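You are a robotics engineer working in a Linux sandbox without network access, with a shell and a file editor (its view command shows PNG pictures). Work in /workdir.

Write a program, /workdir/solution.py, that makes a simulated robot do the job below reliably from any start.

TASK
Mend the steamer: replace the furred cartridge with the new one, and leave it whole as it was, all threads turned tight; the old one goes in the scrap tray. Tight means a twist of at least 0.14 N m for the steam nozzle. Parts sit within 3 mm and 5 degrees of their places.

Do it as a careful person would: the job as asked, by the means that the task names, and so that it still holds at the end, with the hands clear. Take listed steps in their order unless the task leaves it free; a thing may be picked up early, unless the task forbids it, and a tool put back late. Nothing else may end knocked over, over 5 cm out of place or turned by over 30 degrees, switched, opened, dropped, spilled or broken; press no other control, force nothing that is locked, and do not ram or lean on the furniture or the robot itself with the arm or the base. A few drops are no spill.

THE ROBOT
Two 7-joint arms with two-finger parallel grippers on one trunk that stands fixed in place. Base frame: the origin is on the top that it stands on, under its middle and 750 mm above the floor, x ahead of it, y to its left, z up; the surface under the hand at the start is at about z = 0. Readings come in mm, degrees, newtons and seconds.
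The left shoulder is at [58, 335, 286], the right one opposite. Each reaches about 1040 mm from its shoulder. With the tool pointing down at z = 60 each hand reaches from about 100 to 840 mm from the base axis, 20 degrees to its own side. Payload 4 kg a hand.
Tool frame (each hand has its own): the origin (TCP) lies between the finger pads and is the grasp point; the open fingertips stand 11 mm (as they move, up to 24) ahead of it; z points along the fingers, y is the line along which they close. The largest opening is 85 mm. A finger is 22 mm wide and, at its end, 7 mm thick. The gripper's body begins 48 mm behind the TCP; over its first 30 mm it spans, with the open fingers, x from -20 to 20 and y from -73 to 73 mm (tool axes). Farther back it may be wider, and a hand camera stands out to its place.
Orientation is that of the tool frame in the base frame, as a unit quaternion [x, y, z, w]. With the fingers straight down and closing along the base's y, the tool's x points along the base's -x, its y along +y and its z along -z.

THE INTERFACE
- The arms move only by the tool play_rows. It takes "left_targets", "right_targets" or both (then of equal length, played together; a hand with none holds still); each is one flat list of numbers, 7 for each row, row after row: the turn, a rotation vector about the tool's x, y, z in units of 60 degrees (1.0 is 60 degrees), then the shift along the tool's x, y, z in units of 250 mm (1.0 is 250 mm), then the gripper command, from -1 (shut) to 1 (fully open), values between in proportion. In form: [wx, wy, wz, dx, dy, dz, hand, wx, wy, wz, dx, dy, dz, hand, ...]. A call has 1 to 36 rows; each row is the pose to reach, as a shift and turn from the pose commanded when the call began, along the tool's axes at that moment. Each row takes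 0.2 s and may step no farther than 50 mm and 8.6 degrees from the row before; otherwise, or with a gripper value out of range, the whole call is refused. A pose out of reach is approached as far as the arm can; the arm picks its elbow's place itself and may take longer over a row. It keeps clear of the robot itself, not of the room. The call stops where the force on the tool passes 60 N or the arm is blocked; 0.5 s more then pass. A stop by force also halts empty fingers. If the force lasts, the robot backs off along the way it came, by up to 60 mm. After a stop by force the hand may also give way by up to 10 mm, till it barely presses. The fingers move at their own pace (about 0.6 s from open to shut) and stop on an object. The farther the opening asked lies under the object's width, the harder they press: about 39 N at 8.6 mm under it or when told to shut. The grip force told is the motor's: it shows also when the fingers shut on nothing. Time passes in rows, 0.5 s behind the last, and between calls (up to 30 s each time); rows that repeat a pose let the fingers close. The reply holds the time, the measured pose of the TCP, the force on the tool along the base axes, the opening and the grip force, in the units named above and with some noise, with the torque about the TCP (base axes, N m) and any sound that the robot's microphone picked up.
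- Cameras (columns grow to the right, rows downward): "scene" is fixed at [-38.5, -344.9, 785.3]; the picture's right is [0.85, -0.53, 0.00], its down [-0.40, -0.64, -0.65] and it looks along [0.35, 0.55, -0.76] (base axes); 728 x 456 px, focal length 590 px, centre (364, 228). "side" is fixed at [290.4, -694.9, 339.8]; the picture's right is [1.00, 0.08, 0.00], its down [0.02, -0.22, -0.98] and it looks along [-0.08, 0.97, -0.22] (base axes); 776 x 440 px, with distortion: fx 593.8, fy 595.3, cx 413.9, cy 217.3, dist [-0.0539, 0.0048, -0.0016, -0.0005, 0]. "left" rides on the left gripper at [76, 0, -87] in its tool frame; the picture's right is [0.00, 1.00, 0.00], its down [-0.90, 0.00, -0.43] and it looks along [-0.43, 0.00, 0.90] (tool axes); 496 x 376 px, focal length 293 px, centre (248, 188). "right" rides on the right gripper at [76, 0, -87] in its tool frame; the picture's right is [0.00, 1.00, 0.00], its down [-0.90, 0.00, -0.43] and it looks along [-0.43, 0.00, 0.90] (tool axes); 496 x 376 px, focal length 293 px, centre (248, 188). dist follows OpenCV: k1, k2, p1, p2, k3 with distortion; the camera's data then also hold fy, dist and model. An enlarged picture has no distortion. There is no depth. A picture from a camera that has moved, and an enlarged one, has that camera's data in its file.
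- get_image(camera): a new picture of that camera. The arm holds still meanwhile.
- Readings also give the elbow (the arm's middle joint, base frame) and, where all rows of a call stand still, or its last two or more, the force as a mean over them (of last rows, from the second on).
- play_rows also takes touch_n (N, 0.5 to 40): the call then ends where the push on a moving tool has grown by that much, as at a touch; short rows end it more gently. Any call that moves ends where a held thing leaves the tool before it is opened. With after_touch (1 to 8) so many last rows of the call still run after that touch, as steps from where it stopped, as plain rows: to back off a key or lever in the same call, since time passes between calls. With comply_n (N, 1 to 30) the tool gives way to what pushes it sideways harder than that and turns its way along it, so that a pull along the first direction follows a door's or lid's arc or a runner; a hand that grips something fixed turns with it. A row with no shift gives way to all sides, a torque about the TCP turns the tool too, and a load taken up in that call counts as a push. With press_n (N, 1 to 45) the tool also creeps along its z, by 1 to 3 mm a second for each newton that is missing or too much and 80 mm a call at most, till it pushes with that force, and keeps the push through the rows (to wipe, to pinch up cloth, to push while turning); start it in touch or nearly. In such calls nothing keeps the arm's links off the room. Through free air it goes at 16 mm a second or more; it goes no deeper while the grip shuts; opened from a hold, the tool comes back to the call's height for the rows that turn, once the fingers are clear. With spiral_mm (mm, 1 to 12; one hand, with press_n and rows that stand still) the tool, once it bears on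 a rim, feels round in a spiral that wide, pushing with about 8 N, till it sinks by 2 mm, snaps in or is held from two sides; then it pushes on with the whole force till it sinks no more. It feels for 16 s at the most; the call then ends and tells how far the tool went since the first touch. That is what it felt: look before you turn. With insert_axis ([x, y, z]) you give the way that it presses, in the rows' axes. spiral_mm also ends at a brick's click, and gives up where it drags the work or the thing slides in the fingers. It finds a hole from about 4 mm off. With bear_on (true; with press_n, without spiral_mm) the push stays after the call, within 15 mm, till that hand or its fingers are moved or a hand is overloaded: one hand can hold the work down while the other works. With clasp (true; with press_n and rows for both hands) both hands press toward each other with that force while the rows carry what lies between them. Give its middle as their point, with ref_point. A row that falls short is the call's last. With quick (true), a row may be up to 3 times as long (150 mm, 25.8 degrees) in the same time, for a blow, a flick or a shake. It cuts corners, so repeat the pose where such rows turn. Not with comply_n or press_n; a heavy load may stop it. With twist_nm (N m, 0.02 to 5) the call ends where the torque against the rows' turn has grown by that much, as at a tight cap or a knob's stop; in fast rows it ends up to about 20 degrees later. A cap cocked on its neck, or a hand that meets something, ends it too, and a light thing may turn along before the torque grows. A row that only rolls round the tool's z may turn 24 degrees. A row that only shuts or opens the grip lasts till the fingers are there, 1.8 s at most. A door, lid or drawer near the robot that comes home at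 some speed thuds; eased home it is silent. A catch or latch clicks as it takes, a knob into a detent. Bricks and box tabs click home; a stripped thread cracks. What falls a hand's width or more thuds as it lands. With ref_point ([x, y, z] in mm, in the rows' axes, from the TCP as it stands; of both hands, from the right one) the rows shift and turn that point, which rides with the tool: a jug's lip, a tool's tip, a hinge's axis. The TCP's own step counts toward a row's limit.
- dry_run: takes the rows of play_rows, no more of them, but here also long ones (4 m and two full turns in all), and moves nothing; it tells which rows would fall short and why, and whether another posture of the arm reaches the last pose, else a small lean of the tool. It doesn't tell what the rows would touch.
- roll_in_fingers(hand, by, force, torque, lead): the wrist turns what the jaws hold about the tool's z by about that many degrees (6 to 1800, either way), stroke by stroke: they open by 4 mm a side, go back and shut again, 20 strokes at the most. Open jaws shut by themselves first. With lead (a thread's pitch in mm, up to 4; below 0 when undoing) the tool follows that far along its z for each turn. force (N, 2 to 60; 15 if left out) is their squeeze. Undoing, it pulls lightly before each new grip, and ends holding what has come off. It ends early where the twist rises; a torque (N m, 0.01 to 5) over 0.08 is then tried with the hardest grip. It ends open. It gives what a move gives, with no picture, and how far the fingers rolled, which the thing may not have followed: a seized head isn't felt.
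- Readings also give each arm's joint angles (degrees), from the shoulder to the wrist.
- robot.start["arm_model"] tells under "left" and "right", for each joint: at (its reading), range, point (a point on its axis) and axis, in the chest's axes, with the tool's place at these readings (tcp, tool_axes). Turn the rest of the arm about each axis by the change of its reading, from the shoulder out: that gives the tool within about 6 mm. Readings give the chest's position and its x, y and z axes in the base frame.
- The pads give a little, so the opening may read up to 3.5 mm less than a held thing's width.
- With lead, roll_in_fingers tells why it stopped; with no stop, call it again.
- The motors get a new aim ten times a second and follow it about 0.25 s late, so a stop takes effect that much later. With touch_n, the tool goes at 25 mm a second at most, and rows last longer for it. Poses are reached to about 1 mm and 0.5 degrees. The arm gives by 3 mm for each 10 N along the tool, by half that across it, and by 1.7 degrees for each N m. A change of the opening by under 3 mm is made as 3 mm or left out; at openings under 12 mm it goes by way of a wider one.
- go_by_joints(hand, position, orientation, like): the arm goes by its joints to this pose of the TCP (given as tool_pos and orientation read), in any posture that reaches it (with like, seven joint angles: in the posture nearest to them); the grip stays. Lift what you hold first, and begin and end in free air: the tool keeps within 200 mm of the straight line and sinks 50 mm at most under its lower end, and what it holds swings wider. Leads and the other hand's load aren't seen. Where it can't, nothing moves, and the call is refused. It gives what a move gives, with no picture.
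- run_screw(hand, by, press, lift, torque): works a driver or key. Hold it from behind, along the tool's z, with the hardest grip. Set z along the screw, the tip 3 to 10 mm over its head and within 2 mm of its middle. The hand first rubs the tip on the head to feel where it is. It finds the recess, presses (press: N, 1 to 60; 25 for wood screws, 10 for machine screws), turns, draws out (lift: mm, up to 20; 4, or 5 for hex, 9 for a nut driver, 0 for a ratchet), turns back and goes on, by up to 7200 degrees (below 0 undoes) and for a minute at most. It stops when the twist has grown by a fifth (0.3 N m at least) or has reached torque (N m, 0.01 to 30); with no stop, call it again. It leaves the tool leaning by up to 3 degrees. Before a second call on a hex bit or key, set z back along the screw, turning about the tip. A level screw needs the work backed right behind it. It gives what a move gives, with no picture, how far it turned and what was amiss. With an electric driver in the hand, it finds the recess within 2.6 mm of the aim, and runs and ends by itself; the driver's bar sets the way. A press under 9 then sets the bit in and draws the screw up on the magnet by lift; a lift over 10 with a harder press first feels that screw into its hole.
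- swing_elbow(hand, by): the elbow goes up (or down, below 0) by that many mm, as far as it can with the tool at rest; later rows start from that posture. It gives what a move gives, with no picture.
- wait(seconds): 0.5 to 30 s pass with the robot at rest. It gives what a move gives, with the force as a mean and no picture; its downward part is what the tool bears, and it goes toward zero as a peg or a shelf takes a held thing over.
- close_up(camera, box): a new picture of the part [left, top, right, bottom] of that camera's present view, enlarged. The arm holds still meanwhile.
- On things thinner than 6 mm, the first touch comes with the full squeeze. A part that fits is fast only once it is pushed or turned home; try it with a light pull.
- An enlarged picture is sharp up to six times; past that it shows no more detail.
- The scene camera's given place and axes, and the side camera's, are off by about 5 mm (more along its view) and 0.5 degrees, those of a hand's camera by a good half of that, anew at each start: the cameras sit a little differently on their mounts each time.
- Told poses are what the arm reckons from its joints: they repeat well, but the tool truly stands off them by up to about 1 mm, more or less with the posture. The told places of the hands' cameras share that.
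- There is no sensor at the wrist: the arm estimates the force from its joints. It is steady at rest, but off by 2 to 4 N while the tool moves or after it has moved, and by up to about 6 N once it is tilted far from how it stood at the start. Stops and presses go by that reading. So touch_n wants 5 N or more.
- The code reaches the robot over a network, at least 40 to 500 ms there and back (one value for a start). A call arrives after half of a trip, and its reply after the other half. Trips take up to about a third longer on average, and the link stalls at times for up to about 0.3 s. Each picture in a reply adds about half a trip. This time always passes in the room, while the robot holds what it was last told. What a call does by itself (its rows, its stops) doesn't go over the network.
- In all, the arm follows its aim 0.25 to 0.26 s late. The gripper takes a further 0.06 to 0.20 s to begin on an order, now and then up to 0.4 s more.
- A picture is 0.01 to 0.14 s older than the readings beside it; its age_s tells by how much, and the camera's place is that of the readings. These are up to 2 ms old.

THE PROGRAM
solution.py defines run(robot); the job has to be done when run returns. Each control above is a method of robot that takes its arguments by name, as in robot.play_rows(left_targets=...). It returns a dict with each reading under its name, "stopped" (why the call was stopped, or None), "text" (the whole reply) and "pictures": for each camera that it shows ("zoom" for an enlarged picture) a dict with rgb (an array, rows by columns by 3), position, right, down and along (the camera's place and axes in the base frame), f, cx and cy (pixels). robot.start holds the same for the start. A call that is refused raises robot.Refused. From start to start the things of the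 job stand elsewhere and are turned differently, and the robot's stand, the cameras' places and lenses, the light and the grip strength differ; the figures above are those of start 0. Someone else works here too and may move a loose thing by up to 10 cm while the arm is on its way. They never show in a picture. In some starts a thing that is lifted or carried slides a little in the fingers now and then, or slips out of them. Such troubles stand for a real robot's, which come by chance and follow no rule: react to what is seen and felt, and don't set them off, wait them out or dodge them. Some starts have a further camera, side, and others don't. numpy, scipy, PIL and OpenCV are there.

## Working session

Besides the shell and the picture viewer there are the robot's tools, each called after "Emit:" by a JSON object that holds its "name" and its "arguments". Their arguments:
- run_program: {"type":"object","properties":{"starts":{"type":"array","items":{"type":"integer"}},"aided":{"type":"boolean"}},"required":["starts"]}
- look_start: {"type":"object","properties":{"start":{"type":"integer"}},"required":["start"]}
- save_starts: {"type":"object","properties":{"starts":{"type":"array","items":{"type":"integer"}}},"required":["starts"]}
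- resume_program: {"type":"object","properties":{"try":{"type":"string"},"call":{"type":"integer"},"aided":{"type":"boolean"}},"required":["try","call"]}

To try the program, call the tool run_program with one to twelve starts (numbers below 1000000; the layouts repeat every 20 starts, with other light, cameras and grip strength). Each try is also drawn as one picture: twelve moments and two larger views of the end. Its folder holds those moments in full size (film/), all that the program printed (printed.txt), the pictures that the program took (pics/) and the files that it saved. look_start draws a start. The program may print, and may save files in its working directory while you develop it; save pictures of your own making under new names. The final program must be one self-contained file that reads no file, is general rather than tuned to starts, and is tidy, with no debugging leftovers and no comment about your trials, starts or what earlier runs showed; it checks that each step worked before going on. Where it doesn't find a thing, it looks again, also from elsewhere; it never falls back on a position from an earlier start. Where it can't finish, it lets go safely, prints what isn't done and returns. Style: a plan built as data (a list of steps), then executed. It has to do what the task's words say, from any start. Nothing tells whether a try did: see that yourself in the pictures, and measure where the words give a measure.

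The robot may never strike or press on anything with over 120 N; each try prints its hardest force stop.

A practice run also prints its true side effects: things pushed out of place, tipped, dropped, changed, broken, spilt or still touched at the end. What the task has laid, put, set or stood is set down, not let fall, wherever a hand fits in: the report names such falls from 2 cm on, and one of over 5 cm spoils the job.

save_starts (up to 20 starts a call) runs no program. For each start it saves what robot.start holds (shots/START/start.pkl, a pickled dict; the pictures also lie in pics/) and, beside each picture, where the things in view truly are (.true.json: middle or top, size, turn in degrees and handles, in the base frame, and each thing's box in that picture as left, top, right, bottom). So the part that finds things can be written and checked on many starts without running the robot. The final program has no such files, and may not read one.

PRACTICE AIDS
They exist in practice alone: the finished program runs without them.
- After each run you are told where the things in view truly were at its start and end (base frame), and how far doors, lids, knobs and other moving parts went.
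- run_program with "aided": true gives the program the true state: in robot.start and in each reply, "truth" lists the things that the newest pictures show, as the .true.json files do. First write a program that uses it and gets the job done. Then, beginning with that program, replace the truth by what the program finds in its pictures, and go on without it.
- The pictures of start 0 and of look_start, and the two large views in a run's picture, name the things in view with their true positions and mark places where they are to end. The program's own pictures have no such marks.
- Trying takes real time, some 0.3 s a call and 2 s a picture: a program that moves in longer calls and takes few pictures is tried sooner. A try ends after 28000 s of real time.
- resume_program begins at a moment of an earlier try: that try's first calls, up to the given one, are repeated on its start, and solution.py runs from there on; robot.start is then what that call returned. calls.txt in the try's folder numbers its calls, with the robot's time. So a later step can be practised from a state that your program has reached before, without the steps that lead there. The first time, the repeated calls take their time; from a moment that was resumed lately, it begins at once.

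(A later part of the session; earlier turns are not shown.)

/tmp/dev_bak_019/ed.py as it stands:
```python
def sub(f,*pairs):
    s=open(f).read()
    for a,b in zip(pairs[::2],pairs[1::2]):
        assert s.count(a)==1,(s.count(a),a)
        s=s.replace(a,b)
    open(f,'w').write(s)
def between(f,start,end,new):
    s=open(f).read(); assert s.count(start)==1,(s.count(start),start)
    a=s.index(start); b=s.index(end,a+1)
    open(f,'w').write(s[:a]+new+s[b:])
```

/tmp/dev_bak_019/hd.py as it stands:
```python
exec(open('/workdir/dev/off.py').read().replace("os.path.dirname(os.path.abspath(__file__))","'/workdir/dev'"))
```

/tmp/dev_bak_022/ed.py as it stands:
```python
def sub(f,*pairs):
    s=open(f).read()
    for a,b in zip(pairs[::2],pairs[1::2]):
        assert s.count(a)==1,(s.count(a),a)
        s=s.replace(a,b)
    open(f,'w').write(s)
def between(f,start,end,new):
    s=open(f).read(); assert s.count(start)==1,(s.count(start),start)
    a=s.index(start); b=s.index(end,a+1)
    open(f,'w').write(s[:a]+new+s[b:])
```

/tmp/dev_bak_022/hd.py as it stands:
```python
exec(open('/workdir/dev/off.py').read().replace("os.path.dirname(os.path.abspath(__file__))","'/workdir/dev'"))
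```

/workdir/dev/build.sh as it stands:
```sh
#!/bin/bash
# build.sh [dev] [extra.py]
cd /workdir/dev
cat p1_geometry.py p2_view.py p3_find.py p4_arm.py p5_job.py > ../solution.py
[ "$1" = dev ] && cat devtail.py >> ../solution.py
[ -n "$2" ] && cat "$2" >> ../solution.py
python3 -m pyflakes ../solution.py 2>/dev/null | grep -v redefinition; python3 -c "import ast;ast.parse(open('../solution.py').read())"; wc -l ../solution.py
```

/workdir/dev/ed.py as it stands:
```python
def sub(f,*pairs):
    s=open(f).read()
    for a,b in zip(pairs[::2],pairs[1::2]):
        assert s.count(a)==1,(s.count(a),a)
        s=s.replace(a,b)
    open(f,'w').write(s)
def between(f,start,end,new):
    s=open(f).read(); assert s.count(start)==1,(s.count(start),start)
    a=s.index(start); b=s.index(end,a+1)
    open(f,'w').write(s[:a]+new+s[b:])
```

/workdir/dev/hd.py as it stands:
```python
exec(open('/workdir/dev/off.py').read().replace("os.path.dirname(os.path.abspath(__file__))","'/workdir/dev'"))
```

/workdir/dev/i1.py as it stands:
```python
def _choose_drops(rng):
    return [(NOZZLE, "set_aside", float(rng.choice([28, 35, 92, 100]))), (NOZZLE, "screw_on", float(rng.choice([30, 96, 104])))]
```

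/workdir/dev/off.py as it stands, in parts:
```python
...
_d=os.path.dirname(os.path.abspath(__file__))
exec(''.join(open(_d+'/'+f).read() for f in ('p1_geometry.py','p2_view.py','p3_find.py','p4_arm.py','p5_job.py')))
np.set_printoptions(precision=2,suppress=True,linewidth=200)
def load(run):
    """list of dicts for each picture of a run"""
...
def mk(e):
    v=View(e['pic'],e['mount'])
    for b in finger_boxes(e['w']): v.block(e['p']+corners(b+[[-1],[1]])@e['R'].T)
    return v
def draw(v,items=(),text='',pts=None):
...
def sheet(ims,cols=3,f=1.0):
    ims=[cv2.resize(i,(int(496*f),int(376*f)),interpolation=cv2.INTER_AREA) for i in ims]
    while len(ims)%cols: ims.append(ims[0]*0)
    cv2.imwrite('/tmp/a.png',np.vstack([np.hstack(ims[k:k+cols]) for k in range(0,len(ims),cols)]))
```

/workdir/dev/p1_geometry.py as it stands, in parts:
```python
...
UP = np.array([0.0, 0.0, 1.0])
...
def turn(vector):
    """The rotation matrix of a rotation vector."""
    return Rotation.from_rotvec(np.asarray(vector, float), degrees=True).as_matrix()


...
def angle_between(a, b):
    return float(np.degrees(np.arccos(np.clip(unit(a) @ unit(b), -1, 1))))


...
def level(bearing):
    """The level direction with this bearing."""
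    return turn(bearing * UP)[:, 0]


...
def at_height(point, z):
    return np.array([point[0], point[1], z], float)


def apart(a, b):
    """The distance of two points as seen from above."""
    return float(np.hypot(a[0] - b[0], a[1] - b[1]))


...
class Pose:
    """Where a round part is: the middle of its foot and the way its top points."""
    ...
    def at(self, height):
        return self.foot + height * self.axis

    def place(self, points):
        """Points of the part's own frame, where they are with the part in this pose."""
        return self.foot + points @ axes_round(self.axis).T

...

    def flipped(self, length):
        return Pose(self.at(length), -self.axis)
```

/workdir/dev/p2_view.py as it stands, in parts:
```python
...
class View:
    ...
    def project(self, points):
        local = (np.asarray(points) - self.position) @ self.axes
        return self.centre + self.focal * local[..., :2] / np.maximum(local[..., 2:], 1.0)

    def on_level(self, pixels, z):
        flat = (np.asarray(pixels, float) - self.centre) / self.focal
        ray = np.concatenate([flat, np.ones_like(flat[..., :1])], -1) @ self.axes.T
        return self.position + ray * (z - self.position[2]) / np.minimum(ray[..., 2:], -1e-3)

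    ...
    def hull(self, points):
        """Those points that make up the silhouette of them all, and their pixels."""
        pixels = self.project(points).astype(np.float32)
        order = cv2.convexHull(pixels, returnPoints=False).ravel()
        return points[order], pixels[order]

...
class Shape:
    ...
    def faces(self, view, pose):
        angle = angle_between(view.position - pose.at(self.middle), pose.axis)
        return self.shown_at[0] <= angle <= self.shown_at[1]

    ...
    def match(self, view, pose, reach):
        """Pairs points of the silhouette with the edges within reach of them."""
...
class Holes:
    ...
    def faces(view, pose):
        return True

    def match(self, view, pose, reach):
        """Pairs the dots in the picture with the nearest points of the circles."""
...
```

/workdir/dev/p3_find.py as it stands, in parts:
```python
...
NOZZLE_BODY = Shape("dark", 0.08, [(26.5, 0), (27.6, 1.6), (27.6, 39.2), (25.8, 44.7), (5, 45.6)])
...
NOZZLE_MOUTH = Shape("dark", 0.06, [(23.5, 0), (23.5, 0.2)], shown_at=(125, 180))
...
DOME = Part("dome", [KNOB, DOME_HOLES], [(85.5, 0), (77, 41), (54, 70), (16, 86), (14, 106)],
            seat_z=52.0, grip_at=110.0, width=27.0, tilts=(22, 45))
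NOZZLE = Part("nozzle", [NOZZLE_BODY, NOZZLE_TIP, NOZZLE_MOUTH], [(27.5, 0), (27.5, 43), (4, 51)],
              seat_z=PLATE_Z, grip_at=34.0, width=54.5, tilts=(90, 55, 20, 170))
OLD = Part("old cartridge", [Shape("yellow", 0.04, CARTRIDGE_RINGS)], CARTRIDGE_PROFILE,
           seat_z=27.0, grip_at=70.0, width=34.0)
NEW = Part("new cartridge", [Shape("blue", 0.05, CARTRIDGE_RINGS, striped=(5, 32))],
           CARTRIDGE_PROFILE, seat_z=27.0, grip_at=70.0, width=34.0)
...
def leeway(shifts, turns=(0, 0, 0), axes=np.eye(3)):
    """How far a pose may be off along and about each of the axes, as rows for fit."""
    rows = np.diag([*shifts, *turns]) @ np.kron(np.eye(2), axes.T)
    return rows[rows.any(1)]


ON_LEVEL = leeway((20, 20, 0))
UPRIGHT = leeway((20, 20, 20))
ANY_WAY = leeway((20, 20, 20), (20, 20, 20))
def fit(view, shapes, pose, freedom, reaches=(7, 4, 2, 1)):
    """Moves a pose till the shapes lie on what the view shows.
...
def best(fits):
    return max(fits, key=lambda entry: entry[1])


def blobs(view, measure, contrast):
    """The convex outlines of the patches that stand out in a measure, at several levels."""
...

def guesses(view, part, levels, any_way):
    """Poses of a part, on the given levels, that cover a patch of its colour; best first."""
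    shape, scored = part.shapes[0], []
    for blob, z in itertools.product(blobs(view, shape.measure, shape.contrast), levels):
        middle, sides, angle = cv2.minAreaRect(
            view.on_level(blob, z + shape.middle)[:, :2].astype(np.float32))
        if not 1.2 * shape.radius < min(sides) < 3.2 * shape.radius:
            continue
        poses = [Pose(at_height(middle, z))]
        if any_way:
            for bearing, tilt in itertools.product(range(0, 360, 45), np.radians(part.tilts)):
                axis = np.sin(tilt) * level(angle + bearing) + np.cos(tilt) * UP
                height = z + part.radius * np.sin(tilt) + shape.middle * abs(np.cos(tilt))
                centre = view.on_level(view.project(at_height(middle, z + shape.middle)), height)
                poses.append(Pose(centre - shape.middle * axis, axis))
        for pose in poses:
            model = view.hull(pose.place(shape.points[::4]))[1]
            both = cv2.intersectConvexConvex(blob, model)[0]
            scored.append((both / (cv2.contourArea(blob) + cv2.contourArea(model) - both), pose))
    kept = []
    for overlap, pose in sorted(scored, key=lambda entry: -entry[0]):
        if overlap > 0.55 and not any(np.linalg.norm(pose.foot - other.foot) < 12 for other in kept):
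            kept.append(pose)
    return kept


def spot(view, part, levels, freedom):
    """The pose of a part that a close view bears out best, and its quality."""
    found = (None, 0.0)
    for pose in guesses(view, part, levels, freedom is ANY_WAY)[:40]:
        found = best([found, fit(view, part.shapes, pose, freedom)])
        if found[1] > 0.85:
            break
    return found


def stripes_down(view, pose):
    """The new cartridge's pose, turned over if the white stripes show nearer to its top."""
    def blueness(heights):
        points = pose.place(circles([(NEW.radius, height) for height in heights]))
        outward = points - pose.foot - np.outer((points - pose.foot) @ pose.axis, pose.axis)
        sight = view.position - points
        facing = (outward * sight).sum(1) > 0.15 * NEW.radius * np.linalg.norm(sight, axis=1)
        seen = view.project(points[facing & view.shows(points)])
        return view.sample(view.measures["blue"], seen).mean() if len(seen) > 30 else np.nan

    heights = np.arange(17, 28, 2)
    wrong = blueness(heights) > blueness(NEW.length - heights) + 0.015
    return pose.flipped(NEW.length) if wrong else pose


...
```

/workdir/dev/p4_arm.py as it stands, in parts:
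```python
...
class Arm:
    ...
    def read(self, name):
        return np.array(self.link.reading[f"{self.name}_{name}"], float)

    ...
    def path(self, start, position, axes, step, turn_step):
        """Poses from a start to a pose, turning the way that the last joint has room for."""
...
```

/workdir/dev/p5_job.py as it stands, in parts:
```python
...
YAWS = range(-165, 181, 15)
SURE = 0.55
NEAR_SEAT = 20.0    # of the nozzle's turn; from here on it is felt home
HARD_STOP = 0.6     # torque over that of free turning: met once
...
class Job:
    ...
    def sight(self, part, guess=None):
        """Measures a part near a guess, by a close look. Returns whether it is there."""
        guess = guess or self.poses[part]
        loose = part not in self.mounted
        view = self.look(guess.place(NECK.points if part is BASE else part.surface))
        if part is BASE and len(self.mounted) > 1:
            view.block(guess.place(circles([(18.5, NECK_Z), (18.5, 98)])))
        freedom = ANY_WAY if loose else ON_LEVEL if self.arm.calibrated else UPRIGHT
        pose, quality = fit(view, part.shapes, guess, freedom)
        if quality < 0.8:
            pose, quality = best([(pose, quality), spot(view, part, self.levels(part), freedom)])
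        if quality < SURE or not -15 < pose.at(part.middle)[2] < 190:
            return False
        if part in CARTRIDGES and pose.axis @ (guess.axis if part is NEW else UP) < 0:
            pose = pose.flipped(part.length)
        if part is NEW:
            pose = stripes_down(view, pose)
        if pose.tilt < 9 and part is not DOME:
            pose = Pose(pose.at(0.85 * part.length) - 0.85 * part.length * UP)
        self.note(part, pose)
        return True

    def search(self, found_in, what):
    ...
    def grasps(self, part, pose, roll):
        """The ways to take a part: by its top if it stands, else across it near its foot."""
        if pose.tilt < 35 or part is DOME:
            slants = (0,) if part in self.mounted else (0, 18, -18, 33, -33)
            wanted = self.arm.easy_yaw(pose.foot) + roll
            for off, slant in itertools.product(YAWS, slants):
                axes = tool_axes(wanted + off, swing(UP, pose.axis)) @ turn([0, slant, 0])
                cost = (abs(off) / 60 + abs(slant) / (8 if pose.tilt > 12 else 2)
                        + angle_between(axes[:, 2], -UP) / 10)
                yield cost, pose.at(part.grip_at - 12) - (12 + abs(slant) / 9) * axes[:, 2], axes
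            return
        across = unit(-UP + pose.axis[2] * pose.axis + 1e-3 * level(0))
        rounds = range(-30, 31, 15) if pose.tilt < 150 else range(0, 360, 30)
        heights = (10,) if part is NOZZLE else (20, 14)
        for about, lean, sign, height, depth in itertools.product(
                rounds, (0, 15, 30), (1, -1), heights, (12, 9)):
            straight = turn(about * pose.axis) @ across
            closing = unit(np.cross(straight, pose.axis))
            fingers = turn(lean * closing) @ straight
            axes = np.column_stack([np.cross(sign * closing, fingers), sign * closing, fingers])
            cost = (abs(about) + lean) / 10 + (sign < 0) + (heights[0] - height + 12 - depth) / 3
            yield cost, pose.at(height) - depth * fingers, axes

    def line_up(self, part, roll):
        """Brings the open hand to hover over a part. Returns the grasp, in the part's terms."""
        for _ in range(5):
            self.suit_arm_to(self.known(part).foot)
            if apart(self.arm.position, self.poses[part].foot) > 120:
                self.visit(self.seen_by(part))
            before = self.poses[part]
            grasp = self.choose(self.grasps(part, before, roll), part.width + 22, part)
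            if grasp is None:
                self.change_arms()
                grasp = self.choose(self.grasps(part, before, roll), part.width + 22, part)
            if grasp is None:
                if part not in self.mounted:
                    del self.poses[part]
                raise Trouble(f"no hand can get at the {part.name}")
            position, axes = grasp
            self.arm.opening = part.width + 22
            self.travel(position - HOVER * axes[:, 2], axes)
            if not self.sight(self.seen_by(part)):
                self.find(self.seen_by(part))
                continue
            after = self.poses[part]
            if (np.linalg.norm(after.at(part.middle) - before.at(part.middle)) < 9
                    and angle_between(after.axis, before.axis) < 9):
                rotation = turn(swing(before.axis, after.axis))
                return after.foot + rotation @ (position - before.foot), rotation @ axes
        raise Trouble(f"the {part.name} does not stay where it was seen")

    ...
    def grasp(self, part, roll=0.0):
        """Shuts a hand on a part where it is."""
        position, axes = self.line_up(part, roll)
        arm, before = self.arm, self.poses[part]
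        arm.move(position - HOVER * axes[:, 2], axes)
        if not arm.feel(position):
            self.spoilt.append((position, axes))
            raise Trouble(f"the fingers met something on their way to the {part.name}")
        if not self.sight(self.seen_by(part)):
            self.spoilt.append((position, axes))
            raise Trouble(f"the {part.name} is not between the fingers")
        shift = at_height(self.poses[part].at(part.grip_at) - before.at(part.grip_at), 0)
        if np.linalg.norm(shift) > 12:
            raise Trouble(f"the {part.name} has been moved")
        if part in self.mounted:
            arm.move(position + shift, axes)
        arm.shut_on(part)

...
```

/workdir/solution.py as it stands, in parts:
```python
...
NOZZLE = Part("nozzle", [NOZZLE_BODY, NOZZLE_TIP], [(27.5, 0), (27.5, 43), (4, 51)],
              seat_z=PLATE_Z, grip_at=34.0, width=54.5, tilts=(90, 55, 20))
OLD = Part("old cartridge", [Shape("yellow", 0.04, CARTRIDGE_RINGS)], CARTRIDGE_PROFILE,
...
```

View /tmp/a.png

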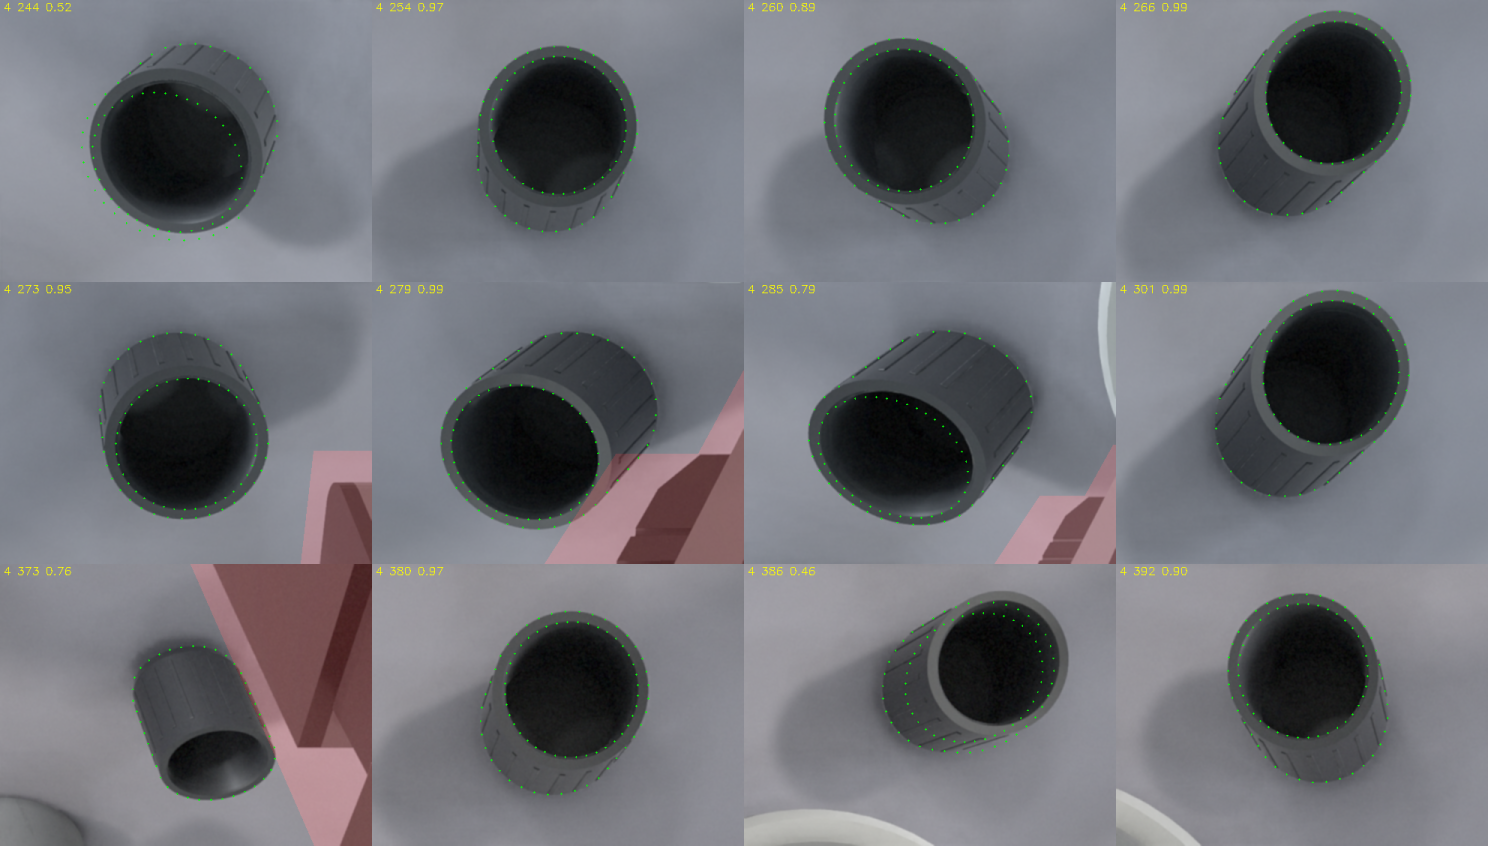

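```bash
cd /workdir/dev; cat > t44.py <<'E'
exec(open('/workdir/dev/hd.py').read())
import multiprocessing as mp
D=[(e,Pose(f,a),t) for e,f,a,t in pickle.load(open('/tmp/noz.pkl','rb'))]
D=[d for d in D if d[2]>0]+[d for d in D if d[2]==0][::4]
AS_IT_LIES=leeway((20,20,0),(0,0,20))
def s0(v,part,levels): return spot(v,part,levels,ANY_WAY)
def mkspot(r1,r2,n=40,free=True):
    def s(v,part,levels):
        found=(None,0.0)
        for pose in guesses(v,part,levels,True)[:n]:
            p=fit(v,part.shapes,pose,AS_IT_LIES,r1)[0]
            found=best([found,fit(v,part.shapes,p,ANY_WAY,r2)])
            if free and found[1]<=0.85: found=best([found,fit(v,part.shapes,pose,ANY_WAY)])
            if found[1]>0.85: break
        return found
    return s
VS=[(s0,(90,55,20,170)),(s0,(90,55,20,180)),(mkspot((7,3),(3,2,1),free=False),(90,55,20,180)),(mkspot((7,3),(3,2,1)),(90,55,20,180)),(mkspot((4,2),(2,2,1)),(90,55,20,180))]
def one(k):
    f,NOZZLE.tilts=VS[k]; out=[]
    for e,p0,t in D:
        v=mk(e); t0=time.time(); p,q=f(v,NOZZLE,[0.0,60.0])
        out.append((e['n'],t,q,np.linalg.norm(p.at(25)-p0.at(25)),angle_between(p.axis,p0.axis),time.time()-t0))
    return np.array(out)
for k,r in enumerate(mp.Pool(2).map(one,range(len(VS)))):
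    good=(r[:,3]<6)&(r[:,4]<10); sure=r[:,2]>0.67
    print(k,len(r),'good&sure',(good&sure).sum(),'bad&sure',(~good&sure).sum(),'t %.1f'%r[:,5].mean(),[(int(a[0]),int(a[1]),round(a[2],2),round(a[3]),round(a[4])) for a in r[~(good&sure)].tolist()])
E
ls /tmp/noz.pkl && time python3 t44.py
```

```text
/tmp/noz.pkl
0 50 good&sure 36 bad&sure 4 t 0.7 [(244, 180, 0.52, 7, 7), (373, 180, 0.76, 6, 2), (386, 180, 0.46, 13, 20), (279, 90, 0.46, 14, 92), (356, 90, 0.48, 13, 95), (122, 90, 0.49, 12, 86), (119, 180, 0.62, 11, 178), (125, 180, 0.76, 13, 6), (129, 180, 0.87, 5, 14), (152, 180, 0.51, 40, 8), (158, 180, 0.54, 17, 19), (185, 180, 0.49, 35, 164), (351, 180, 0.44, 3, 5), (129, 0, 0.82, 7, 0)]
1 50 good&sure 37 bad&sure 3 t 0.7 [(386, 180, 0.46, 48, 44), (279, 90, 0.46, 14, 92), (356, 90, 0.48, 13, 95), (122, 90, 0.49, 12, 86), (119, 180, 0.62, 11, 178), (125, 180, 0.83, 2, 11), (129, 180, 0.87, 3, 11), (134, 180, 0.58, 21, 165), (158, 180, 0.51, 58, 163), (171, 180, 0.62, 2, 2), (344, 180, 0.56, 17, 19), (351, 180, 0.42, 3, 5), (129, 0, 0.82, 7, 0)]
2 50 good&sure 39 bad&sure 1 t 0.7 [(386, 180, 0.37, 56, 9), (279, 90, 0.49, 5, 88), (356, 90, 0.49, 5, 90), (122, 90, 0.52, 2, 91), (125, 180, 0.82, 2, 11), (134, 180, 0.56, 15, 161), (158, 180, 0.42, 13, 126), (171, 180, 0.51, 17, 149), (120, 0, 0.53, 1, 2), (123, 0, 0.62, 7, 18), (122, 0, 0.59, 7, 17)]
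3 50 good&sure 41 bad&sure 2 t 1.1 [(386, 180, 0.46, 48, 44), (279, 90, 0.49, 5, 88), (356, 90, 0.49, 5, 90), (122, 90, 0.52, 2, 91), (125, 180, 0.83, 2, 11), (134, 180, 0.58, 21, 165), (158, 180, 0.51, 58, 163), (171, 180, 0.62, 2, 2), (129, 0, 0.82, 7, 0)]
4 50 good&sure 37 bad&sure 3 t 1.1 [(386, 180, 0.46, 48, 44), (279, 90, 0.53, 4, 91), (356, 90, 0.48, 5, 90), (122, 90, 0.52, 2, 91), (119, 180, 0.62, 11, 178), (125, 180, 0.83, 2, 11), (129, 180, 0.87, 3, 11), (134, 180, 0.58, 21, 165), (158, 180, 0.51, 58, 163), (171, 180, 0.62, 2, 2), (344, 180, 0.56, 17, 19), (351, 180, 0.42, 3, 5), (129, 0, 0.82, 7, 0)]
real	2m3.886s
user	3m30.136s
sys	0m0.395s
```

```bash
cd /workdir/dev; cat > t45.py <<'E'
exec(open('/workdir/dev/hd.py').read())
D=[(e,Pose(f,a),t) for e,f,a,t in pickle.load(open('/tmp/noz.pkl','rb'))]
NOZZLE.tilts=(90,55,20,180); ims=[]
for e,p0,t in D:
    if (e['n'],t) not in [(386,180),(279,90),(356,90),(122,90),(134,180),(158,180),(171,180),(125,180)]: continue
    v=mk(e); G=guesses(v,NOZZLE,[0.0,60.0],True)
    p,q=fit(v,NOZZLE.shapes,p0,ANY_WAY); p2,q2=fit(v,NOZZLE.shapes,p0,ANY_WAY,(2,1))
    near=[(i,round(np.linalg.norm(g.at(23)-p0.at(23))),round(angle_between(g.axis,p0.axis))) for i,g in enumerate(G) if angle_between(g.axis,p0.axis)<35 and np.linalg.norm(g.at(23)-p0.at(23))<25]
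    print(e['n'],t,len(G),'q %.2f %.2f'%(q,q2),round(angle_between(v.position-p0.at(23),p0.axis)),near[:6])
    ims.append(draw(v,[([s for s in NOZZLE.shapes if s.faces(v,p0)],p0)],e['n']))
sheet(ims,4,0.75)
E
python3 t45.py
```

```text
386 180 31 q 0.97 0.97 151 [(13, 20, 0), (28, 17, 0)]
279 90 30 q 0.75 0.75 109 []
356 90 31 q 0.75 0.75 109 []
122 90 30 q 0.77 0.77 108 []
125 180 38 q 0.84 0.49 178 [(1, 7, 0), (28, 14, 0)]
134 180 28 q 0.81 0.80 156 [(9, 14, 0)]
158 180 24 q 0.84 0.51 164 [(3, 14, 0)]
171 180 38 q 0.84 0.77 163 [(5, 12, 0)]
```

```bash
cd /workdir/dev; cat > /tmp/e.py <<'E'
exec(open('ed.py').read())
between('p3_find.py','def guesses(','def spot(view','''def resting(view, part, shape, blob, z, axis):
    """The pose in which a part rests on a level, with a shape's middle behind that of a patch."""
    pose = Pose(np.zeros(3), axis)
    height = z + pose.at(shape.middle)[2] - pose.place(part.surface[::2])[:, 2].min()
    return Pose(view.on_level(cv2.minAreaRect(blob)[0], height) - shape.middle * axis, axis)


def guesses(view, part, levels, any_way):
    """Poses of a part, on the given levels, that cover a patch of its colour; best first."""
    body, scored = part.shapes[0], []
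    for blob, z in itertools.product(blobs(view, body.measure, body.contrast), levels):
        _, sides, angle = cv2.minAreaRect(
            view.on_level(blob, z + body.middle)[:, :2].astype(np.float32))
        if not 1.2 * body.radius < min(sides) < 3.2 * body.radius:
            continue
        ways = [(body, UP)]
        if any_way:
            ways += [(body, turn(tilt * level(angle + bearing)) @ UP)
                     for bearing in range(0, 360, 45) for tilt in part.tilts]
            ways += [(shape, -UP) for shape in part.shapes if shape in (NOZZLE_BODY, NOZZLE_MOUTH)]
        for shape, axis in ways:
            pose = resting(view, part, shape, blob, z, axis)
            model = view.hull(pose.place(shape.points[::4]))[1]
            both = cv2.intersectConvexConvex(blob, model)[0]
            scored.append((both / (cv2.contourArea(blob) + cv2.contourArea(model) - both), pose))
    kept = []
    for overlap, pose in sorted(scored, key=lambda entry: -entry[0]):
        if overlap > 0.55 and not any(pose.near(other, body.middle, 8, 25) for other in kept):
            kept.append(pose)
    return kept


''')
sub('p1_geometry.py','''    def flipped(self, length):''','''    def near(self, other, height, distance, angle):
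        """Whether the point at a height, and the axis, are nearly those of another pose."""
        return (np.linalg.norm(self.at(height) - other.at(height)) < distance
                and angle_between(self.axis, other.axis) < angle)

    def flipped(self, length):''')
sub('p3_find.py','tilts=(90, 55, 20, 170)','tilts=(90, 55, 20)')
sub('p5_job.py','''            if (np.linalg.norm(after.at(part.middle) - before.at(part.middle)) < 9
                    and angle_between(after.axis, before.axis) < 9):''','''            if after.near(before, part.middle, 9, 9):''')
E
python3 /tmp/e.py; sed -i 's/^VS=.*/VS=[(s0,(90,55,20)),(mkspot((7,3),(3,2,1),free=False),(90,55,20)),(mkspot((7,3),(3,2,1)),(90,55,20)),(mkspot((7,3),(5,3,2,1),free=False),(90,55,20))]/' t44.py; time python3 t44.py
```

```text
0 50 good&sure 45 bad&sure 2 t 0.9 [(125, 180, 0.82, 2, 11), (129, 180, 0.61, 19, 131), (134, 180, 0.61, 32, 128), (351, 180, 0.5, 3, 5), (129, 0, 0.82, 7, 0)]
1 50 good&sure 48 bad&sure 2 t 0.8 [(125, 180, 0.82, 2, 11), (129, 180, 0.91, 5, 13)]
2 50 good&sure 47 bad&sure 3 t 1.4 [(125, 180, 0.82, 2, 11), (129, 180, 0.91, 5, 13), (129, 0, 0.82, 7, 0)]
3 50 good&sure 46 bad&sure 3 t 0.9 [(125, 180, 0.84, 2, 11), (129, 180, 0.89, 5, 16), (351, 180, 0.47, 3, 5), (129, 0, 0.82, 7, 0)]
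real	1m52.382s
user	3m13.972s
sys	0m0.319s
```

```bash
cd /workdir/dev; cat > /tmp/e.py <<'E'
exec(open('ed.py').read())
between('p3_find.py','def spot(view','def stripes_down','''def spot(view, part, levels, freedom):
    """The pose of a part that a close view bears out best, and its quality."""
    found = (None, 0.0)
    for guess in guesses(view, part, levels, freedom is ANY_WAY)[:40]:
        guess = fit(view, part.shapes, guess, ON_LEVEL, reaches=(7, 3))[0]
        found = best([found, fit(view, part.shapes, guess, freedom, reaches=(3, 2, 1))])
        if found[1] > 0.85:
            break
    return found


''')
sub('p3_find.py','ON_LEVEL = leeway((20, 20, 0))','ON_LEVEL = leeway((20, 20, 0), (0, 0, 20))')
E
python3 /tmp/e.py; cat > t46.py <<'E'
"""spot, old against new, on all close looks at loose parts"""
exec(open('/workdir/dev/hd.py').read())
import multiprocessing as mp, re
old={}
exec(''.join(open('/tmp/dev_bak_022/'+f).read() for f in ('p1_geometry.py','p2_view.py','p3_find.py')),old)
TN={"dome":"steam dome","nozzle":"steam nozzle","old cartridge":"furred cartridge","new cartridge":"new cartridge"}
D=[]
for d in sorted(glob.glob('/workdir/runs/01[789]_*')+glob.glob('/workdir/runs/02[012]_*')):
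    run=os.path.basename(d)
    if not os.path.exists(d+'/rec.pkl'): continue
    names={};n=0
    for l in open(d+'/log.txt'):
        if l[:1]=='#': n=int(l.split()[0][1:])
        m=re.match(r'   SIGHT (dome|nozzle|old cartridge|new cartridge) ',l)
        if m: names[n]=m.group(1)
    got=set()
    for e in load(run):
        nm=names.get(e['n']) or None
        if not nm or not e['where'].endswith('sight') or TN[nm] not in e['truth']: continue
        t=e['truth'][TN[nm]]; c=np.array(t['centre'],float); v=mk(e)
        if not(np.linalg.norm(v.project(c)-v.size/2)<110): continue
        b=e['truth'].get('cap steamer')
        if b and apart(c,b['centre'])<4 and t['tilt']<3: continue
        key=(nm,*np.round(v.position/60))
        if key in got: continue
        got.add(key); D.append((run,nm,e,c,t['tilt']))
D=[d for i,d in enumerate(D) if d[1]=='new cartridge' and (d[4]>5 or i%3==0) or d[4]>5 or i%5==0]
print(len(D))
P={p.name:(p,old[k]) for p,k in ((DOME,'DOME'),(NOZZLE,'NOZZLE'),(OLD,'OLD'),(NEW,'NEW'))}
def one(d):
    run,nm,e,c,tilt=d; v=mk(e); out=[]
    for f,part,fr in ((old['spot'],P[nm][1],old['ANY_WAY']),(spot,P[nm][0],ANY_WAY)):
        p,q=f(v,part,[0.0,60.0,part.seat_z],fr)
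        if p is None: out+=[0,99,99]; continue
        tl=min(abs(p.tilt-tilt),abs(180-p.tilt-tilt)) if 'cart' in nm else abs(p.tilt-tilt)
        out+=[q,np.linalg.norm(p.at(part.length/2)-c),tl]
    return out
R=np.array(mp.Pool(2).map(one,D))
for nm in P:
  for lying in (0,1):
    I=[i for i,d in enumerate(D) if d[1]==nm and (d[4]>5)==lying]
    if not I: continue
    s=f'{nm} {lying} {len(I)}'
    for k in (0,3):
        r=R[I][:,k:k+3]; good=(r[:,1]<9)&(r[:,2]<10); sure=r[:,0]>0.67
        s+=f' | ok {(good&sure).sum()} wrong {(~good&sure).sum()} med {np.median(r,0)}'
    print(s)
for d,r in zip(D,R):
    if not(r[3]>0.67 and r[4]<9 and r[5]<10): print(d[0],d[1],d[2]['n'],d[4],r)
E
time python3 t46.py 2>&1 | tail -50
```

```text
162
dome 0 17 | ok 17 wrong 0 med [0.98 1.13 0.19] | ok 17 wrong 0 med [0.98 1.13 0.19]
nozzle 0 16 | ok 16 wrong 0 med [0.99 1.01 0.49] | ok 16 wrong 0 med [0.99 0.97 0.44]
old cartridge 0 8 | ok 8 wrong 0 med [0.95 2.66 0.85] | ok 8 wrong 0 med [0.96 2.42 0.7 ]
new cartridge 0 74 | ok 57 wrong 8 med [0.94 1.99 3.53] | ok 72 wrong 1 med [0.95 1.66 2.44]
new cartridge 1 47 | ok 47 wrong 0 med [0.95 1.52 1.62] | ok 46 wrong 1 med [0.96 1.33 1.53]
017_start8 new cartridge 8 54 [0.96 8.29 3.84 0.96 9.04 4.17]
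019_start17 new cartridge 530 3 [ 0.86  5.84 11.2   0.59 23.98 43.85]
019_start4 new cartridge 184 3 [ 0.81  5.8  10.22  0.82  5.81 10.18]
real	0m35.484s
user	0m53.449s
sys	0m2.499s
```

```bash
cd /workdir/dev; cat > /tmp/e.py <<'E'
exec(open('ed.py').read())
sub('p5_job.py','''        if quality < SURE or not -15 < pose.at(part.middle)[2] < 190:
            return False
''','''        expected = part in self.poses and apart(pose.at(part.middle), guess.at(part.middle)) < 12
        if (quality < (SURE if expected and guess is self.poses[part] else CONVINCING)
                or not -12 < pose.place(part.surface)[:, 2].min() < 140):
            return False
''','''            pose = Pose(pose.at(0.85 * part.length) - 0.85 * part.length * UP)
''','''            pose = Pose(pose.at(0.85 * part.length) - 0.85 * part.length * UP)
        elif pose.tilt > 165:
            pose = Pose(pose.foot, -UP)
''','''SURE = 0.55
''','''SURE = 0.55         # quality of a fit, for a part where it is expected
CONVINCING = 0.68   # and for one anywhere else
''','''        rounds = range(-30, 31, 15) if pose.tilt < 150 else range(0, 360, 30)
        heights = (10,) if part is NOZZLE else (20, 14)
        for about, lean, sign, height, depth in itertools.product(
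                rounds, (0, 15, 30), (1, -1), heights, (12, 9)):
''','''        rounds, leans = range(-30, 31, 15), (0, 15, 30)
        if pose.tilt > 130:
            rounds, leans = range(0, 360, 20), (30, 45, 60)
        heights = (10,) if part is NOZZLE else (20, 14)
        for about, lean, sign, height, depth in itertools.product(
                rounds, leans, (1, -1), heights, (12, 9)):
''','''            cost = (abs(about) + lean) / 10 + (sign < 0) + (heights[0] - height + 12 - depth) / 3
''','''            cost = (angle_between(fingers, -UP) / 8 + (sign < 0)
                    + (heights[0] - height + 12 - depth) / 3)
''')
E
python3 /tmp/e.py; grep -n "def sight" -A32 p5_job.py | head -40; grep -n "def grasps" -A30 p5_job.py
```

```text
137:    def sight(self, part, guess=None):
138-        """Measures a part near a guess, by a close look. Returns whether it is there."""
139-        guess = guess or self.poses[part]
140-        loose = part not in self.mounted
141-        view = self.look(guess.place(NECK.points if part is BASE else part.surface))
142-        if part is BASE and len(self.mounted) > 1:
143-            view.block(guess.place(circles([(18.5, NECK_Z), (18.5, 98)])))
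144-        freedom = ANY_WAY if loose else ON_LEVEL if self.arm.calibrated else UPRIGHT
145-        pose, quality = fit(view, part.shapes, guess, freedom)
146-        if quality < 0.8:
147-            pose, quality = best([(pose, quality), spot(view, part, self.levels(part), freedom)])
148-        expected = part in self.poses and apart(pose.at(part.middle), guess.at(part.middle)) < 12
149-        if (quality < (SURE if expected and guess is self.poses[part] else CONVINCING)
150-                or not -12 < pose.place(part.surface)[:, 2].min() < 140):
151-            return False
152-        if part in CARTRIDGES and pose.axis @ (guess.axis if part is NEW else UP) < 0:
153-            pose = pose.flipped(part.length)
154-        if part is NEW:
155-            pose = stripes_down(view, pose)
156-        if pose.tilt < 9 and part is not DOME:
157-            pose = Pose(pose.at(0.85 * part.length) - 0.85 * part.length * UP)
158-        elif pose.tilt > 165:
159-            pose = Pose(pose.foot, -UP)
160-        self.note(part, pose)
161-        return True
162-
163-    def search(self, found_in, what):
164-        """Looks from here and then from each lookout, till found_in likes a view."""
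165-        arm = self.arm
166-        self.rise()
167-        if found_in(self.look()):
168-            return
169-        for position, axes in LOOKOUTS:
256:    def grasps(self, part, pose, roll):
257-        """The ways to take a part: by its top if it stands, else across it near its foot."""
258-        if pose.tilt < 35 or part is DOME:
259-            slants = (0,) if part in self.mounted else (0, 18, -18, 33, -33)
260-            wanted = self.arm.easy_yaw(pose.foot) + roll
261-            for off, slant in itertools.product(YAWS, slants):
262-                axes = tool_axes(wanted + off, swing(UP, pose.axis)) @ turn([0, slant, 0])
263-                cost = (abs(off) / 60 + abs(slant) / (8 if pose.tilt > 12 else 2)
264-                        + angle_between(axes[:, 2], -UP) / 10)
265-                yield cost, pose.at(part.grip_at - 12) - (12 + abs(slant) / 9) * axes[:, 2], axes
266-            return
267-        across = unit(-UP + pose.axis[2] * pose.axis + 1e-3 * level(0))
268-        rounds, leans = range(-30, 31, 15), (0, 15, 30)
269-        if pose.tilt > 130:
270-            rounds, leans = range(0, 360, 20), (30, 45, 60)
271-        heights = (10,) if part is NOZZLE else (20, 14)
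272-        for about, lean, sign, height, depth in itertools.product(
273-                rounds, leans, (1, -1), heights, (12, 9)):
274-            straight = turn(about * pose.axis) @ across
275-            closing = unit(np.cross(straight, pose.axis))
276-            fingers = turn(lean * closing) @ straight
277-            axes = np.column_stack([np.cross(sign * closing, fingers), sign * closing, fingers])
278-            cost = (angle_between(fingers, -UP) / 8 + (sign < 0)
279-                    + (heights[0] - height + 12 - depth) / 3)
280-            yield cost, pose.at(height) - depth * fingers, axes
281-
282-    def line_up(self, part, roll):
283-        """Brings the open hand to hover over a part. Returns the grasp, in the part's terms."""
284-        for _ in range(5):
285-            self.suit_arm_to(self.known(part).foot)
286-            if apart(self.arm.position, self.poses[part].foot) > 120:
```

```bash
cd /workdir/dev; cat > /tmp/e.py <<'E'
exec(open('ed.py').read())
sub('p5_job.py','''        guess = guess or self.poses[part]
        loose = part not in self.mounted
''','''        expected, guess = guess is None, guess or self.poses[part]
        loose = part not in self.mounted
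''','''        expected = part in self.poses and apart(pose.at(part.middle), guess.at(part.middle)) < 12
        if (quality < (SURE if expected and guess is self.poses[part] else CONVINCING)
''','''        expected &= apart(pose.at(part.middle), guess.at(part.middle)) < 12
        if (quality < (SURE if expected else CONVINCING)
''','''        shift = at_height(self.poses[part].at(part.grip_at) - before.at(part.grip_at), 0)
        if np.linalg.norm(shift) > 12:
''','''        after = self.poses[part]
        shift = at_height(after.at(part.grip_at) - before.at(part.grip_at), 0)
        if np.linalg.norm(shift) > 12 or angle_between(after.axis, before.axis) > 30:
''')
E
python3 /tmp/e.py; cat inj.py i1.py > x.py; ./build.sh dev x.py
```

```text
1596 ../solution.py
```

Emit:
{"name": "run_program", "arguments": {"starts": [4,5,7,13], "aided": true}}

```text
start 4: the program ran to its end; ended at 677 s after 409 calls; force stops 0; side effects: none; picture: runs/024_start4/film.png
truly, at the start (base frame, mm): cap steamer middle [313.0, -14.0, 36.0], turned -54.0 degrees; new cartridge middle [256.0, 244.0, 43.0], turned 20.0 degrees; steam dome middle [313.0, -14.0, 105.0], turned -54.0 degrees; scrap tray top [368.0, 268.0, 4.0], turned -85.0 degrees; cap steamer leaflet middle [569.0, 14.0, 133.0], turned -88.0 degrees; box lid middle [263.0, 508.0, 100.0], turned -88.0 degrees; scrap tray middle [368.0, 268.0, 15.0], turned -85.0 degrees; baseball cap middle [294.0, 505.0, 74.0], its own corners [[165.0, 584.0, 38.0], [165.0, 441.0, 27.0], [373.0, 430.0, 60.0], [370.0, 566.0, 82.0]], 71% lying open; storage box middle [263.0, 508.0, 50.0], turned -88.0 degrees; baseball cap middle [272.0, 514.0, 49.0], its own corners [[123.0, 580.0, 15.0], [133.0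, 430.0, 13.0], [343.0, 438.0, 15.0], [400.0, 607.0, 62.0]], 68% lying open; cartridge board middle [224.0, 216.0, 12.0], turned -93.0 degrees
truly, at the end (base frame, mm): cap steamer middle [313.0, -14.0, 36.0], turned -54.0 degrees; new cartridge middle [314.0, -13.0, 62.0], turned 0.0 degrees; steam nozzle middle [313.0, -14.0, 86.0], turned 36.0 degrees; steam dome middle [313.0, -14.0, 105.0], turned -54.0 degrees; furred cartridge middle [369.0, 268.0, 39.0], turned -12.0 degrees; scrap tray top [368.0, 268.0, 4.0], turned -85.0 degrees; box lid middle [263.0, 508.0, 100.0], turned -88.0 degrees; lid of the empty box middle [495.0, -665.0, 100.0], turned -92.0 degrees; baseball cap middle [294.0, 505.0, 74.0], its own corners [[165.0, 584.0, 38.0], [165.0, 441.0, 27.0], [373.0, 430.0, 60.0], [370.0, 566.0, 82.0]], 71% lying open; storage box middle [263.0, 508.0, 50.0], turned -88.0 degrees; lint roller roll middle [222.0, -607.0, 26.0], turned to 0.0 degrees (shut 0.0, open 360.0); baseball cap middle [272.0, 514.0, 49.0], its own corners [[123.0, 580.0, 15.0], [133.0, 430.0, 13.0], [343.0, 438.0, 15.0], [400.0, 607.0, 62.0]], 68% lying open; lint roller middle [215.0, -658.0, 26.0], turned 82.0 degrees; empty storage box middle [495.0, -665.0, 50.0], turned -92.0 degrees; sponge middle [390.0, -485.0, 16.0]; cap brush middle [209.0, -428.0, 16.0], turned -62.0 degrees
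truly, parts that move: lint roller roll turns from 0 (shut) to 360 (open) degrees: 0 at the start, 0 to 0 on the way, 0 at the end; spray bottle trigger turns from 0 (shut) to 20 (open) degrees: -0 at the start, -0 to -0 on the way, -0 at the end
set the nozzle aside: the nozzle has slipped out of the fingers
set the nozzle aside: go_by_joints was refused: it found no way there; nothing moved
draw back: go_by_joints was refused: it found no way there; nothing moved
screw the nozzle on tight: go_by_joints was refused: it found no way there; nothing moved
screw the nozzle on tight: the nozzle has slipped out of the fingers
The steamer is mended.

start 5: the program ran to its end; ended at 617 s after 414 calls; force stops 0; side effects: none; picture: runs/024_start5/film.png
truly, at the start (base frame, mm): cap steamer middle [275.0, -15.0, 36.0], turned -49.0 degrees; new cartridge middle [226.0, 261.0, 43.0], turned -95.0 degrees; steam dome middle [275.0, -15.0, 105.0], turned -49.0 degrees; scrap tray top [356.0, 299.0, 4.0], turned -73.0 degrees; cap steamer leaflet middle [542.0, 64.0, 133.0], turned -90.0 degrees; scrap tray middle [356.0, 299.0, 15.0], turned -73.0 degrees; box lid middle [263.0, 558.0, 100.0], turned -88.0 degrees; spray bottle trigger middle [587.0, -401.0, 225.0], turned to -0.0 degrees (shut 0.0, open 20.0); cartridge board middle [189.0, 237.0, 12.0], turned -100.0 degrees; baseball cap middle [294.0, 555.0, 74.0], its own corners [[165.0, 634.0, 38.0], [165.0, 491.0, 27.0], [373.0, 480.0, 60.0], [370.0, 616.0, 82.0]], 71% lying open; storage box middle [263.0, 558.0, 50.0], turned -88.0 degrees; baseball cap middle [272.0, 564.0, 49.0], its own corners [[123.0, 630.0, 15.0], [133.0, 480.0, 13.0], [343.0, 488.0, 15.0], [400.0, 657.0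, 62.0]], 68% lying open
truly, at the end (base frame, mm): cap steamer middle [275.0, -15.0, 36.0], turned -49.0 degrees; new cartridge middle [276.0, -14.0, 62.0], turned -114.0 degrees; steam dome middle [275.0, -15.0, 105.0], turned -51.0 degrees; furred cartridge middle [358.0, 299.0, 39.0], turned -42.0 degrees; scrap tray top [356.0, 300.0, 4.0], turned -73.0 degrees; box lid middle [263.0, 558.0, 100.0], turned -88.0 degrees; lid of the empty box middle [495.0, -615.0, 100.0], turned -92.0 degrees; baseball cap middle [294.0, 555.0, 74.0], its own corners [[165.0, 634.0, 38.0], [165.0, 491.0, 27.0], [373.0, 480.0, 60.0], [370.0, 616.0, 82.0]], 71% lying open; storage box middle [263.0, 558.0, 50.0], turned -88.0 degrees; baseball cap middle [272.0, 564.0, 49.0], its own corners [[123.0, 630.0, 15.0], [133.0, 480.0, 13.0], [343.0, 488.0, 15.0], [400.0, 657.0, 62.0]], 68% lying open; spray bottle trigger middle [587.0, -401.0, 225.0], turned to -0.0 degrees (shut 0.0, open 20.0); lint roller middle [215.0, -608.0, 26.0], turned 82.0 degrees; lint roller roll middle [222.0, -557.0, 26.0], turned to 0.0 degrees (shut 0.0, open 360.0); empty storage box middle [495.0, -615.0, 50.0], turned -92.0 degrees; sponge middle [390.0, -435.0, 16.0]; spray bottle middle [600.0, -435.0, 135.0], turned -70.0 degrees
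truly, parts that move: spray bottle trigger turns from 0 (shut) to 20 (open) degrees: -0 at the start, -0 to -0 on the way, -0 at the end; lint roller roll turns from 0 (shut) to 360 (open) degrees: 0 at the start, 0 to 0 on the way, 0 at the end
set the nozzle aside: the nozzle has slipped out of the fingers
screw the nozzle on tight: the nozzle has slipped out of the fingers
press the dome on: the dome has slipped out of the fingers
The steamer is mended.

start 7: the program ran to its end; ended at 653 s after 382 calls; force stops 0; side effects: none; picture: runs/024_start7/film.png
truly, at the start (base frame, mm): cap steamer middle [295.0, -56.0, 36.0], turned -73.0 degrees; new cartridge middle [192.0, 238.0, 43.0], turned 153.0 degrees; steam dome middle [295.0, -56.0, 105.0], turned -73.0 degrees; scrap tray top [377.0, 274.0, 4.0], turned -96.0 degrees; cap steamer leaflet middle [558.0, -30.0, 133.0], turned -96.0 degrees; scrap tray middle [377.0, 274.0, 15.0], turned -96.0 degrees; spray bottle trigger middle [587.0, -451.0, 225.0], turned to -0.0 degrees (shut 0.0, open 20.0); cartridge board middle [231.0, 222.0, 12.0], turned -64.0 degrees; box lid middle [263.0, 508.0, 100.0], turned -88.0 degrees; baseball cap middle [294.0, 505.0, 74.0], its own corners [[165.0, 584.0, 38.0], [165.0, 441.0, 27.0], [373.0, 430.0, 60.0], [370.0, 566.0, 82.0]], 71% lying open; storage box middle [263.0, 508.0, 50.0], turned -88.0 degrees
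truly, at the end (base frame, mm): cap steamer middle [295.0, -56.0, 36.0], turned -73.0 degrees; new cartridge middle [295.0, -56.0, 62.0], turned 125.0 degrees; steam dome middle [295.0, -56.0, 105.0], turned -73.0 degrees; furred cartridge middle [378.0, 279.0, 39.0], turned -60.0 degrees; scrap tray top [377.0, 279.0, 4.0], turned -96.0 degrees; box lid middle [263.0, 508.0, 100.0], turned -88.0 degrees; lid of the empty box middle [495.0, -665.0, 100.0], turned -92.0 degrees; baseball cap middle [294.0, 505.0, 74.0], its own corners [[165.0, 584.0, 38.0], [165.0, 441.0, 27.0], [373.0, 430.0, 60.0], [370.0, 566.0, 82.0]], 71% lying open; spray bottle trigger middle [587.0, -451.0, 225.0], turned to -0.0 degrees (shut 0.0, open 20.0); storage box middle [263.0, 508.0, 50.0], turned -88.0 degrees; lint roller roll middle [222.0, -607.0, 26.0], turned to 0.0 degrees (shut 0.0, open 360.0); baseball cap middle [272.0, 514.0, 49.0], its own corners [[123.0, 580.0, 15.0], [133.0, 430.0, 13.0], [343.0, 438.0, 15.0], [400.0, 607.0, 62.0]], 68% lying open; lint roller middle [215.0, -658.0, 26.0], turned 82.0 degrees; empty storage box middle [495.0, -665.0, 50.0], turned -92.0 degrees; sponge middle [390.0, -485.0, 16.0]; cap brush middle [209.0, -428.0, 16.0], turned -62.0 degrees
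truly, parts that move: spray bottle trigger turns from 0 (shut) to 20 (open) degrees: -0 at the start, -0 to -0 on the way, -0 at the end; lint roller roll turns from 0 (shut) to 360 (open) degrees: 0 at the start, 0 to 0 on the way, 0 at the end
set the nozzle aside: the nozzle has slipped out of the fingers
screw the nozzle on tight: the nozzle has slipped out of the fingers
The steamer is mended.

start 13: the program ran to its end; ended at 701 s after 394 calls; force stops 0; side effects: none; picture: runs/024_start13/film.png
truly, at the start (base frame, mm): cap steamer middle [216.0, -55.0, 36.0], turned -101.0 degrees; new cartridge middle [201.0, 205.0, 43.0], turned 21.0 degrees; steam dome middle [216.0, -55.0, 105.0], turned -101.0 degrees; scrap tray top [358.0, 294.0, 4.0], turned -95.0 degrees; cap steamer leaflet middle [550.0, 30.0, 133.0], turned -94.0 degrees; scrap tray middle [358.0, 294.0, 15.0], turned -95.0 degrees; cartridge board middle [234.0, 230.0, 12.0], turned -82.0 degrees; box lid middle [263.0, 508.0, 100.0], turned -88.0 degrees; spray bottle trigger middle [587.0, -451.0, 225.0], turned to -0.0 degrees (shut 0.0, open 20.0); baseball cap middle [294.0, 505.0, 74.0], its own corners [[165.0, 584.0, 38.0], [165.0, 441.0, 27.0], [373.0, 430.0, 60.0], [370.0, 566.0, 82.0]], 71% lying open; storage box middle [263.0, 508.0, 50.0], turned -88.0 degrees
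truly, at the end (base frame, mm): cap steamer middle [217.0, -55.0, 36.0], turned -101.0 degrees; new cartridge middle [217.0, -54.0, 62.0], turned 8.0 degrees; steam nozzle middle [194.0, 66.0, 27.0], turned 100.0 degrees; steam dome middle [393.0, -288.0, 53.0], turned -101.0 degrees; furred cartridge middle [359.0, 293.0, 39.0], turned -41.0 degrees; scrap tray top [358.0, 294.0, 4.0], turned -95.0 degrees; box lid middle [263.0, 508.0, 100.0], turned -88.0 degrees; lid of the empty box middle [495.0, -665.0, 100.0], turned -92.0 degrees; baseball cap middle [294.0, 505.0, 74.0], its own corners [[165.0, 584.0, 38.0], [165.0, 441.0, 27.0], [373.0, 430.0, 60.0], [370.0, 566.0, 82.0]], 71% lying open; spray bottle trigger middle [587.0, -451.0, 225.0], turned to -0.0 degrees (shut 0.0, open 20.0); storage box middle [263.0, 508.0, 50.0], turned -88.0 degrees; lint roller roll middle [222.0, -607.0, 26.0], turned to 0.0 degrees (shut 0.0, open 360.0); baseball cap middle [272.0, 514.0, 49.0], its own corners [[123.0, 580.0, 15.0], [133.0, 430.0, 13.0], [343.0, 438.0, 15.0], [400.0, 607.0, 62.0]], 68% lying open; lint roller middle [215.0, -658.0, 26.0], turned 82.0 degrees; empty storage box middle [495.0, -665.0, 50.0], turned -92.0 degrees; sponge middle [390.0, -485.0, 16.0]
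truly, parts that move: spray bottle trigger turns from 0 (shut) to 20 (open) degrees: -0 at the start, -0 to -0 on the way, -0 at the end; lint roller roll turns from 0 (shut) to 360 (open) degrees: 0 at the start, 0 to 0 on the way, 0 at the end
set the nozzle aside: the nozzle has slipped out of the fingers
screw the nozzle on tight: the nozzle has slipped out of the fingers
screw the nozzle on tight: no hand can get at the nozzle
screw the nozzle on tight: no hand can get at the nozzle
screw the nozzle on tight: no hand can get at the nozzle
screw the nozzle on tight: no hand can get at the nozzle
screw the nozzle on tight: no hand can get at the nozzle
screw the nozzle on tight: no hand can get at the nozzle
screw the nozzle on tight: no hand can get at the nozzle
Not done: screw the nozzle on tight; press the dome on; see that the old cartridge is still in the tray; take the hands away
```

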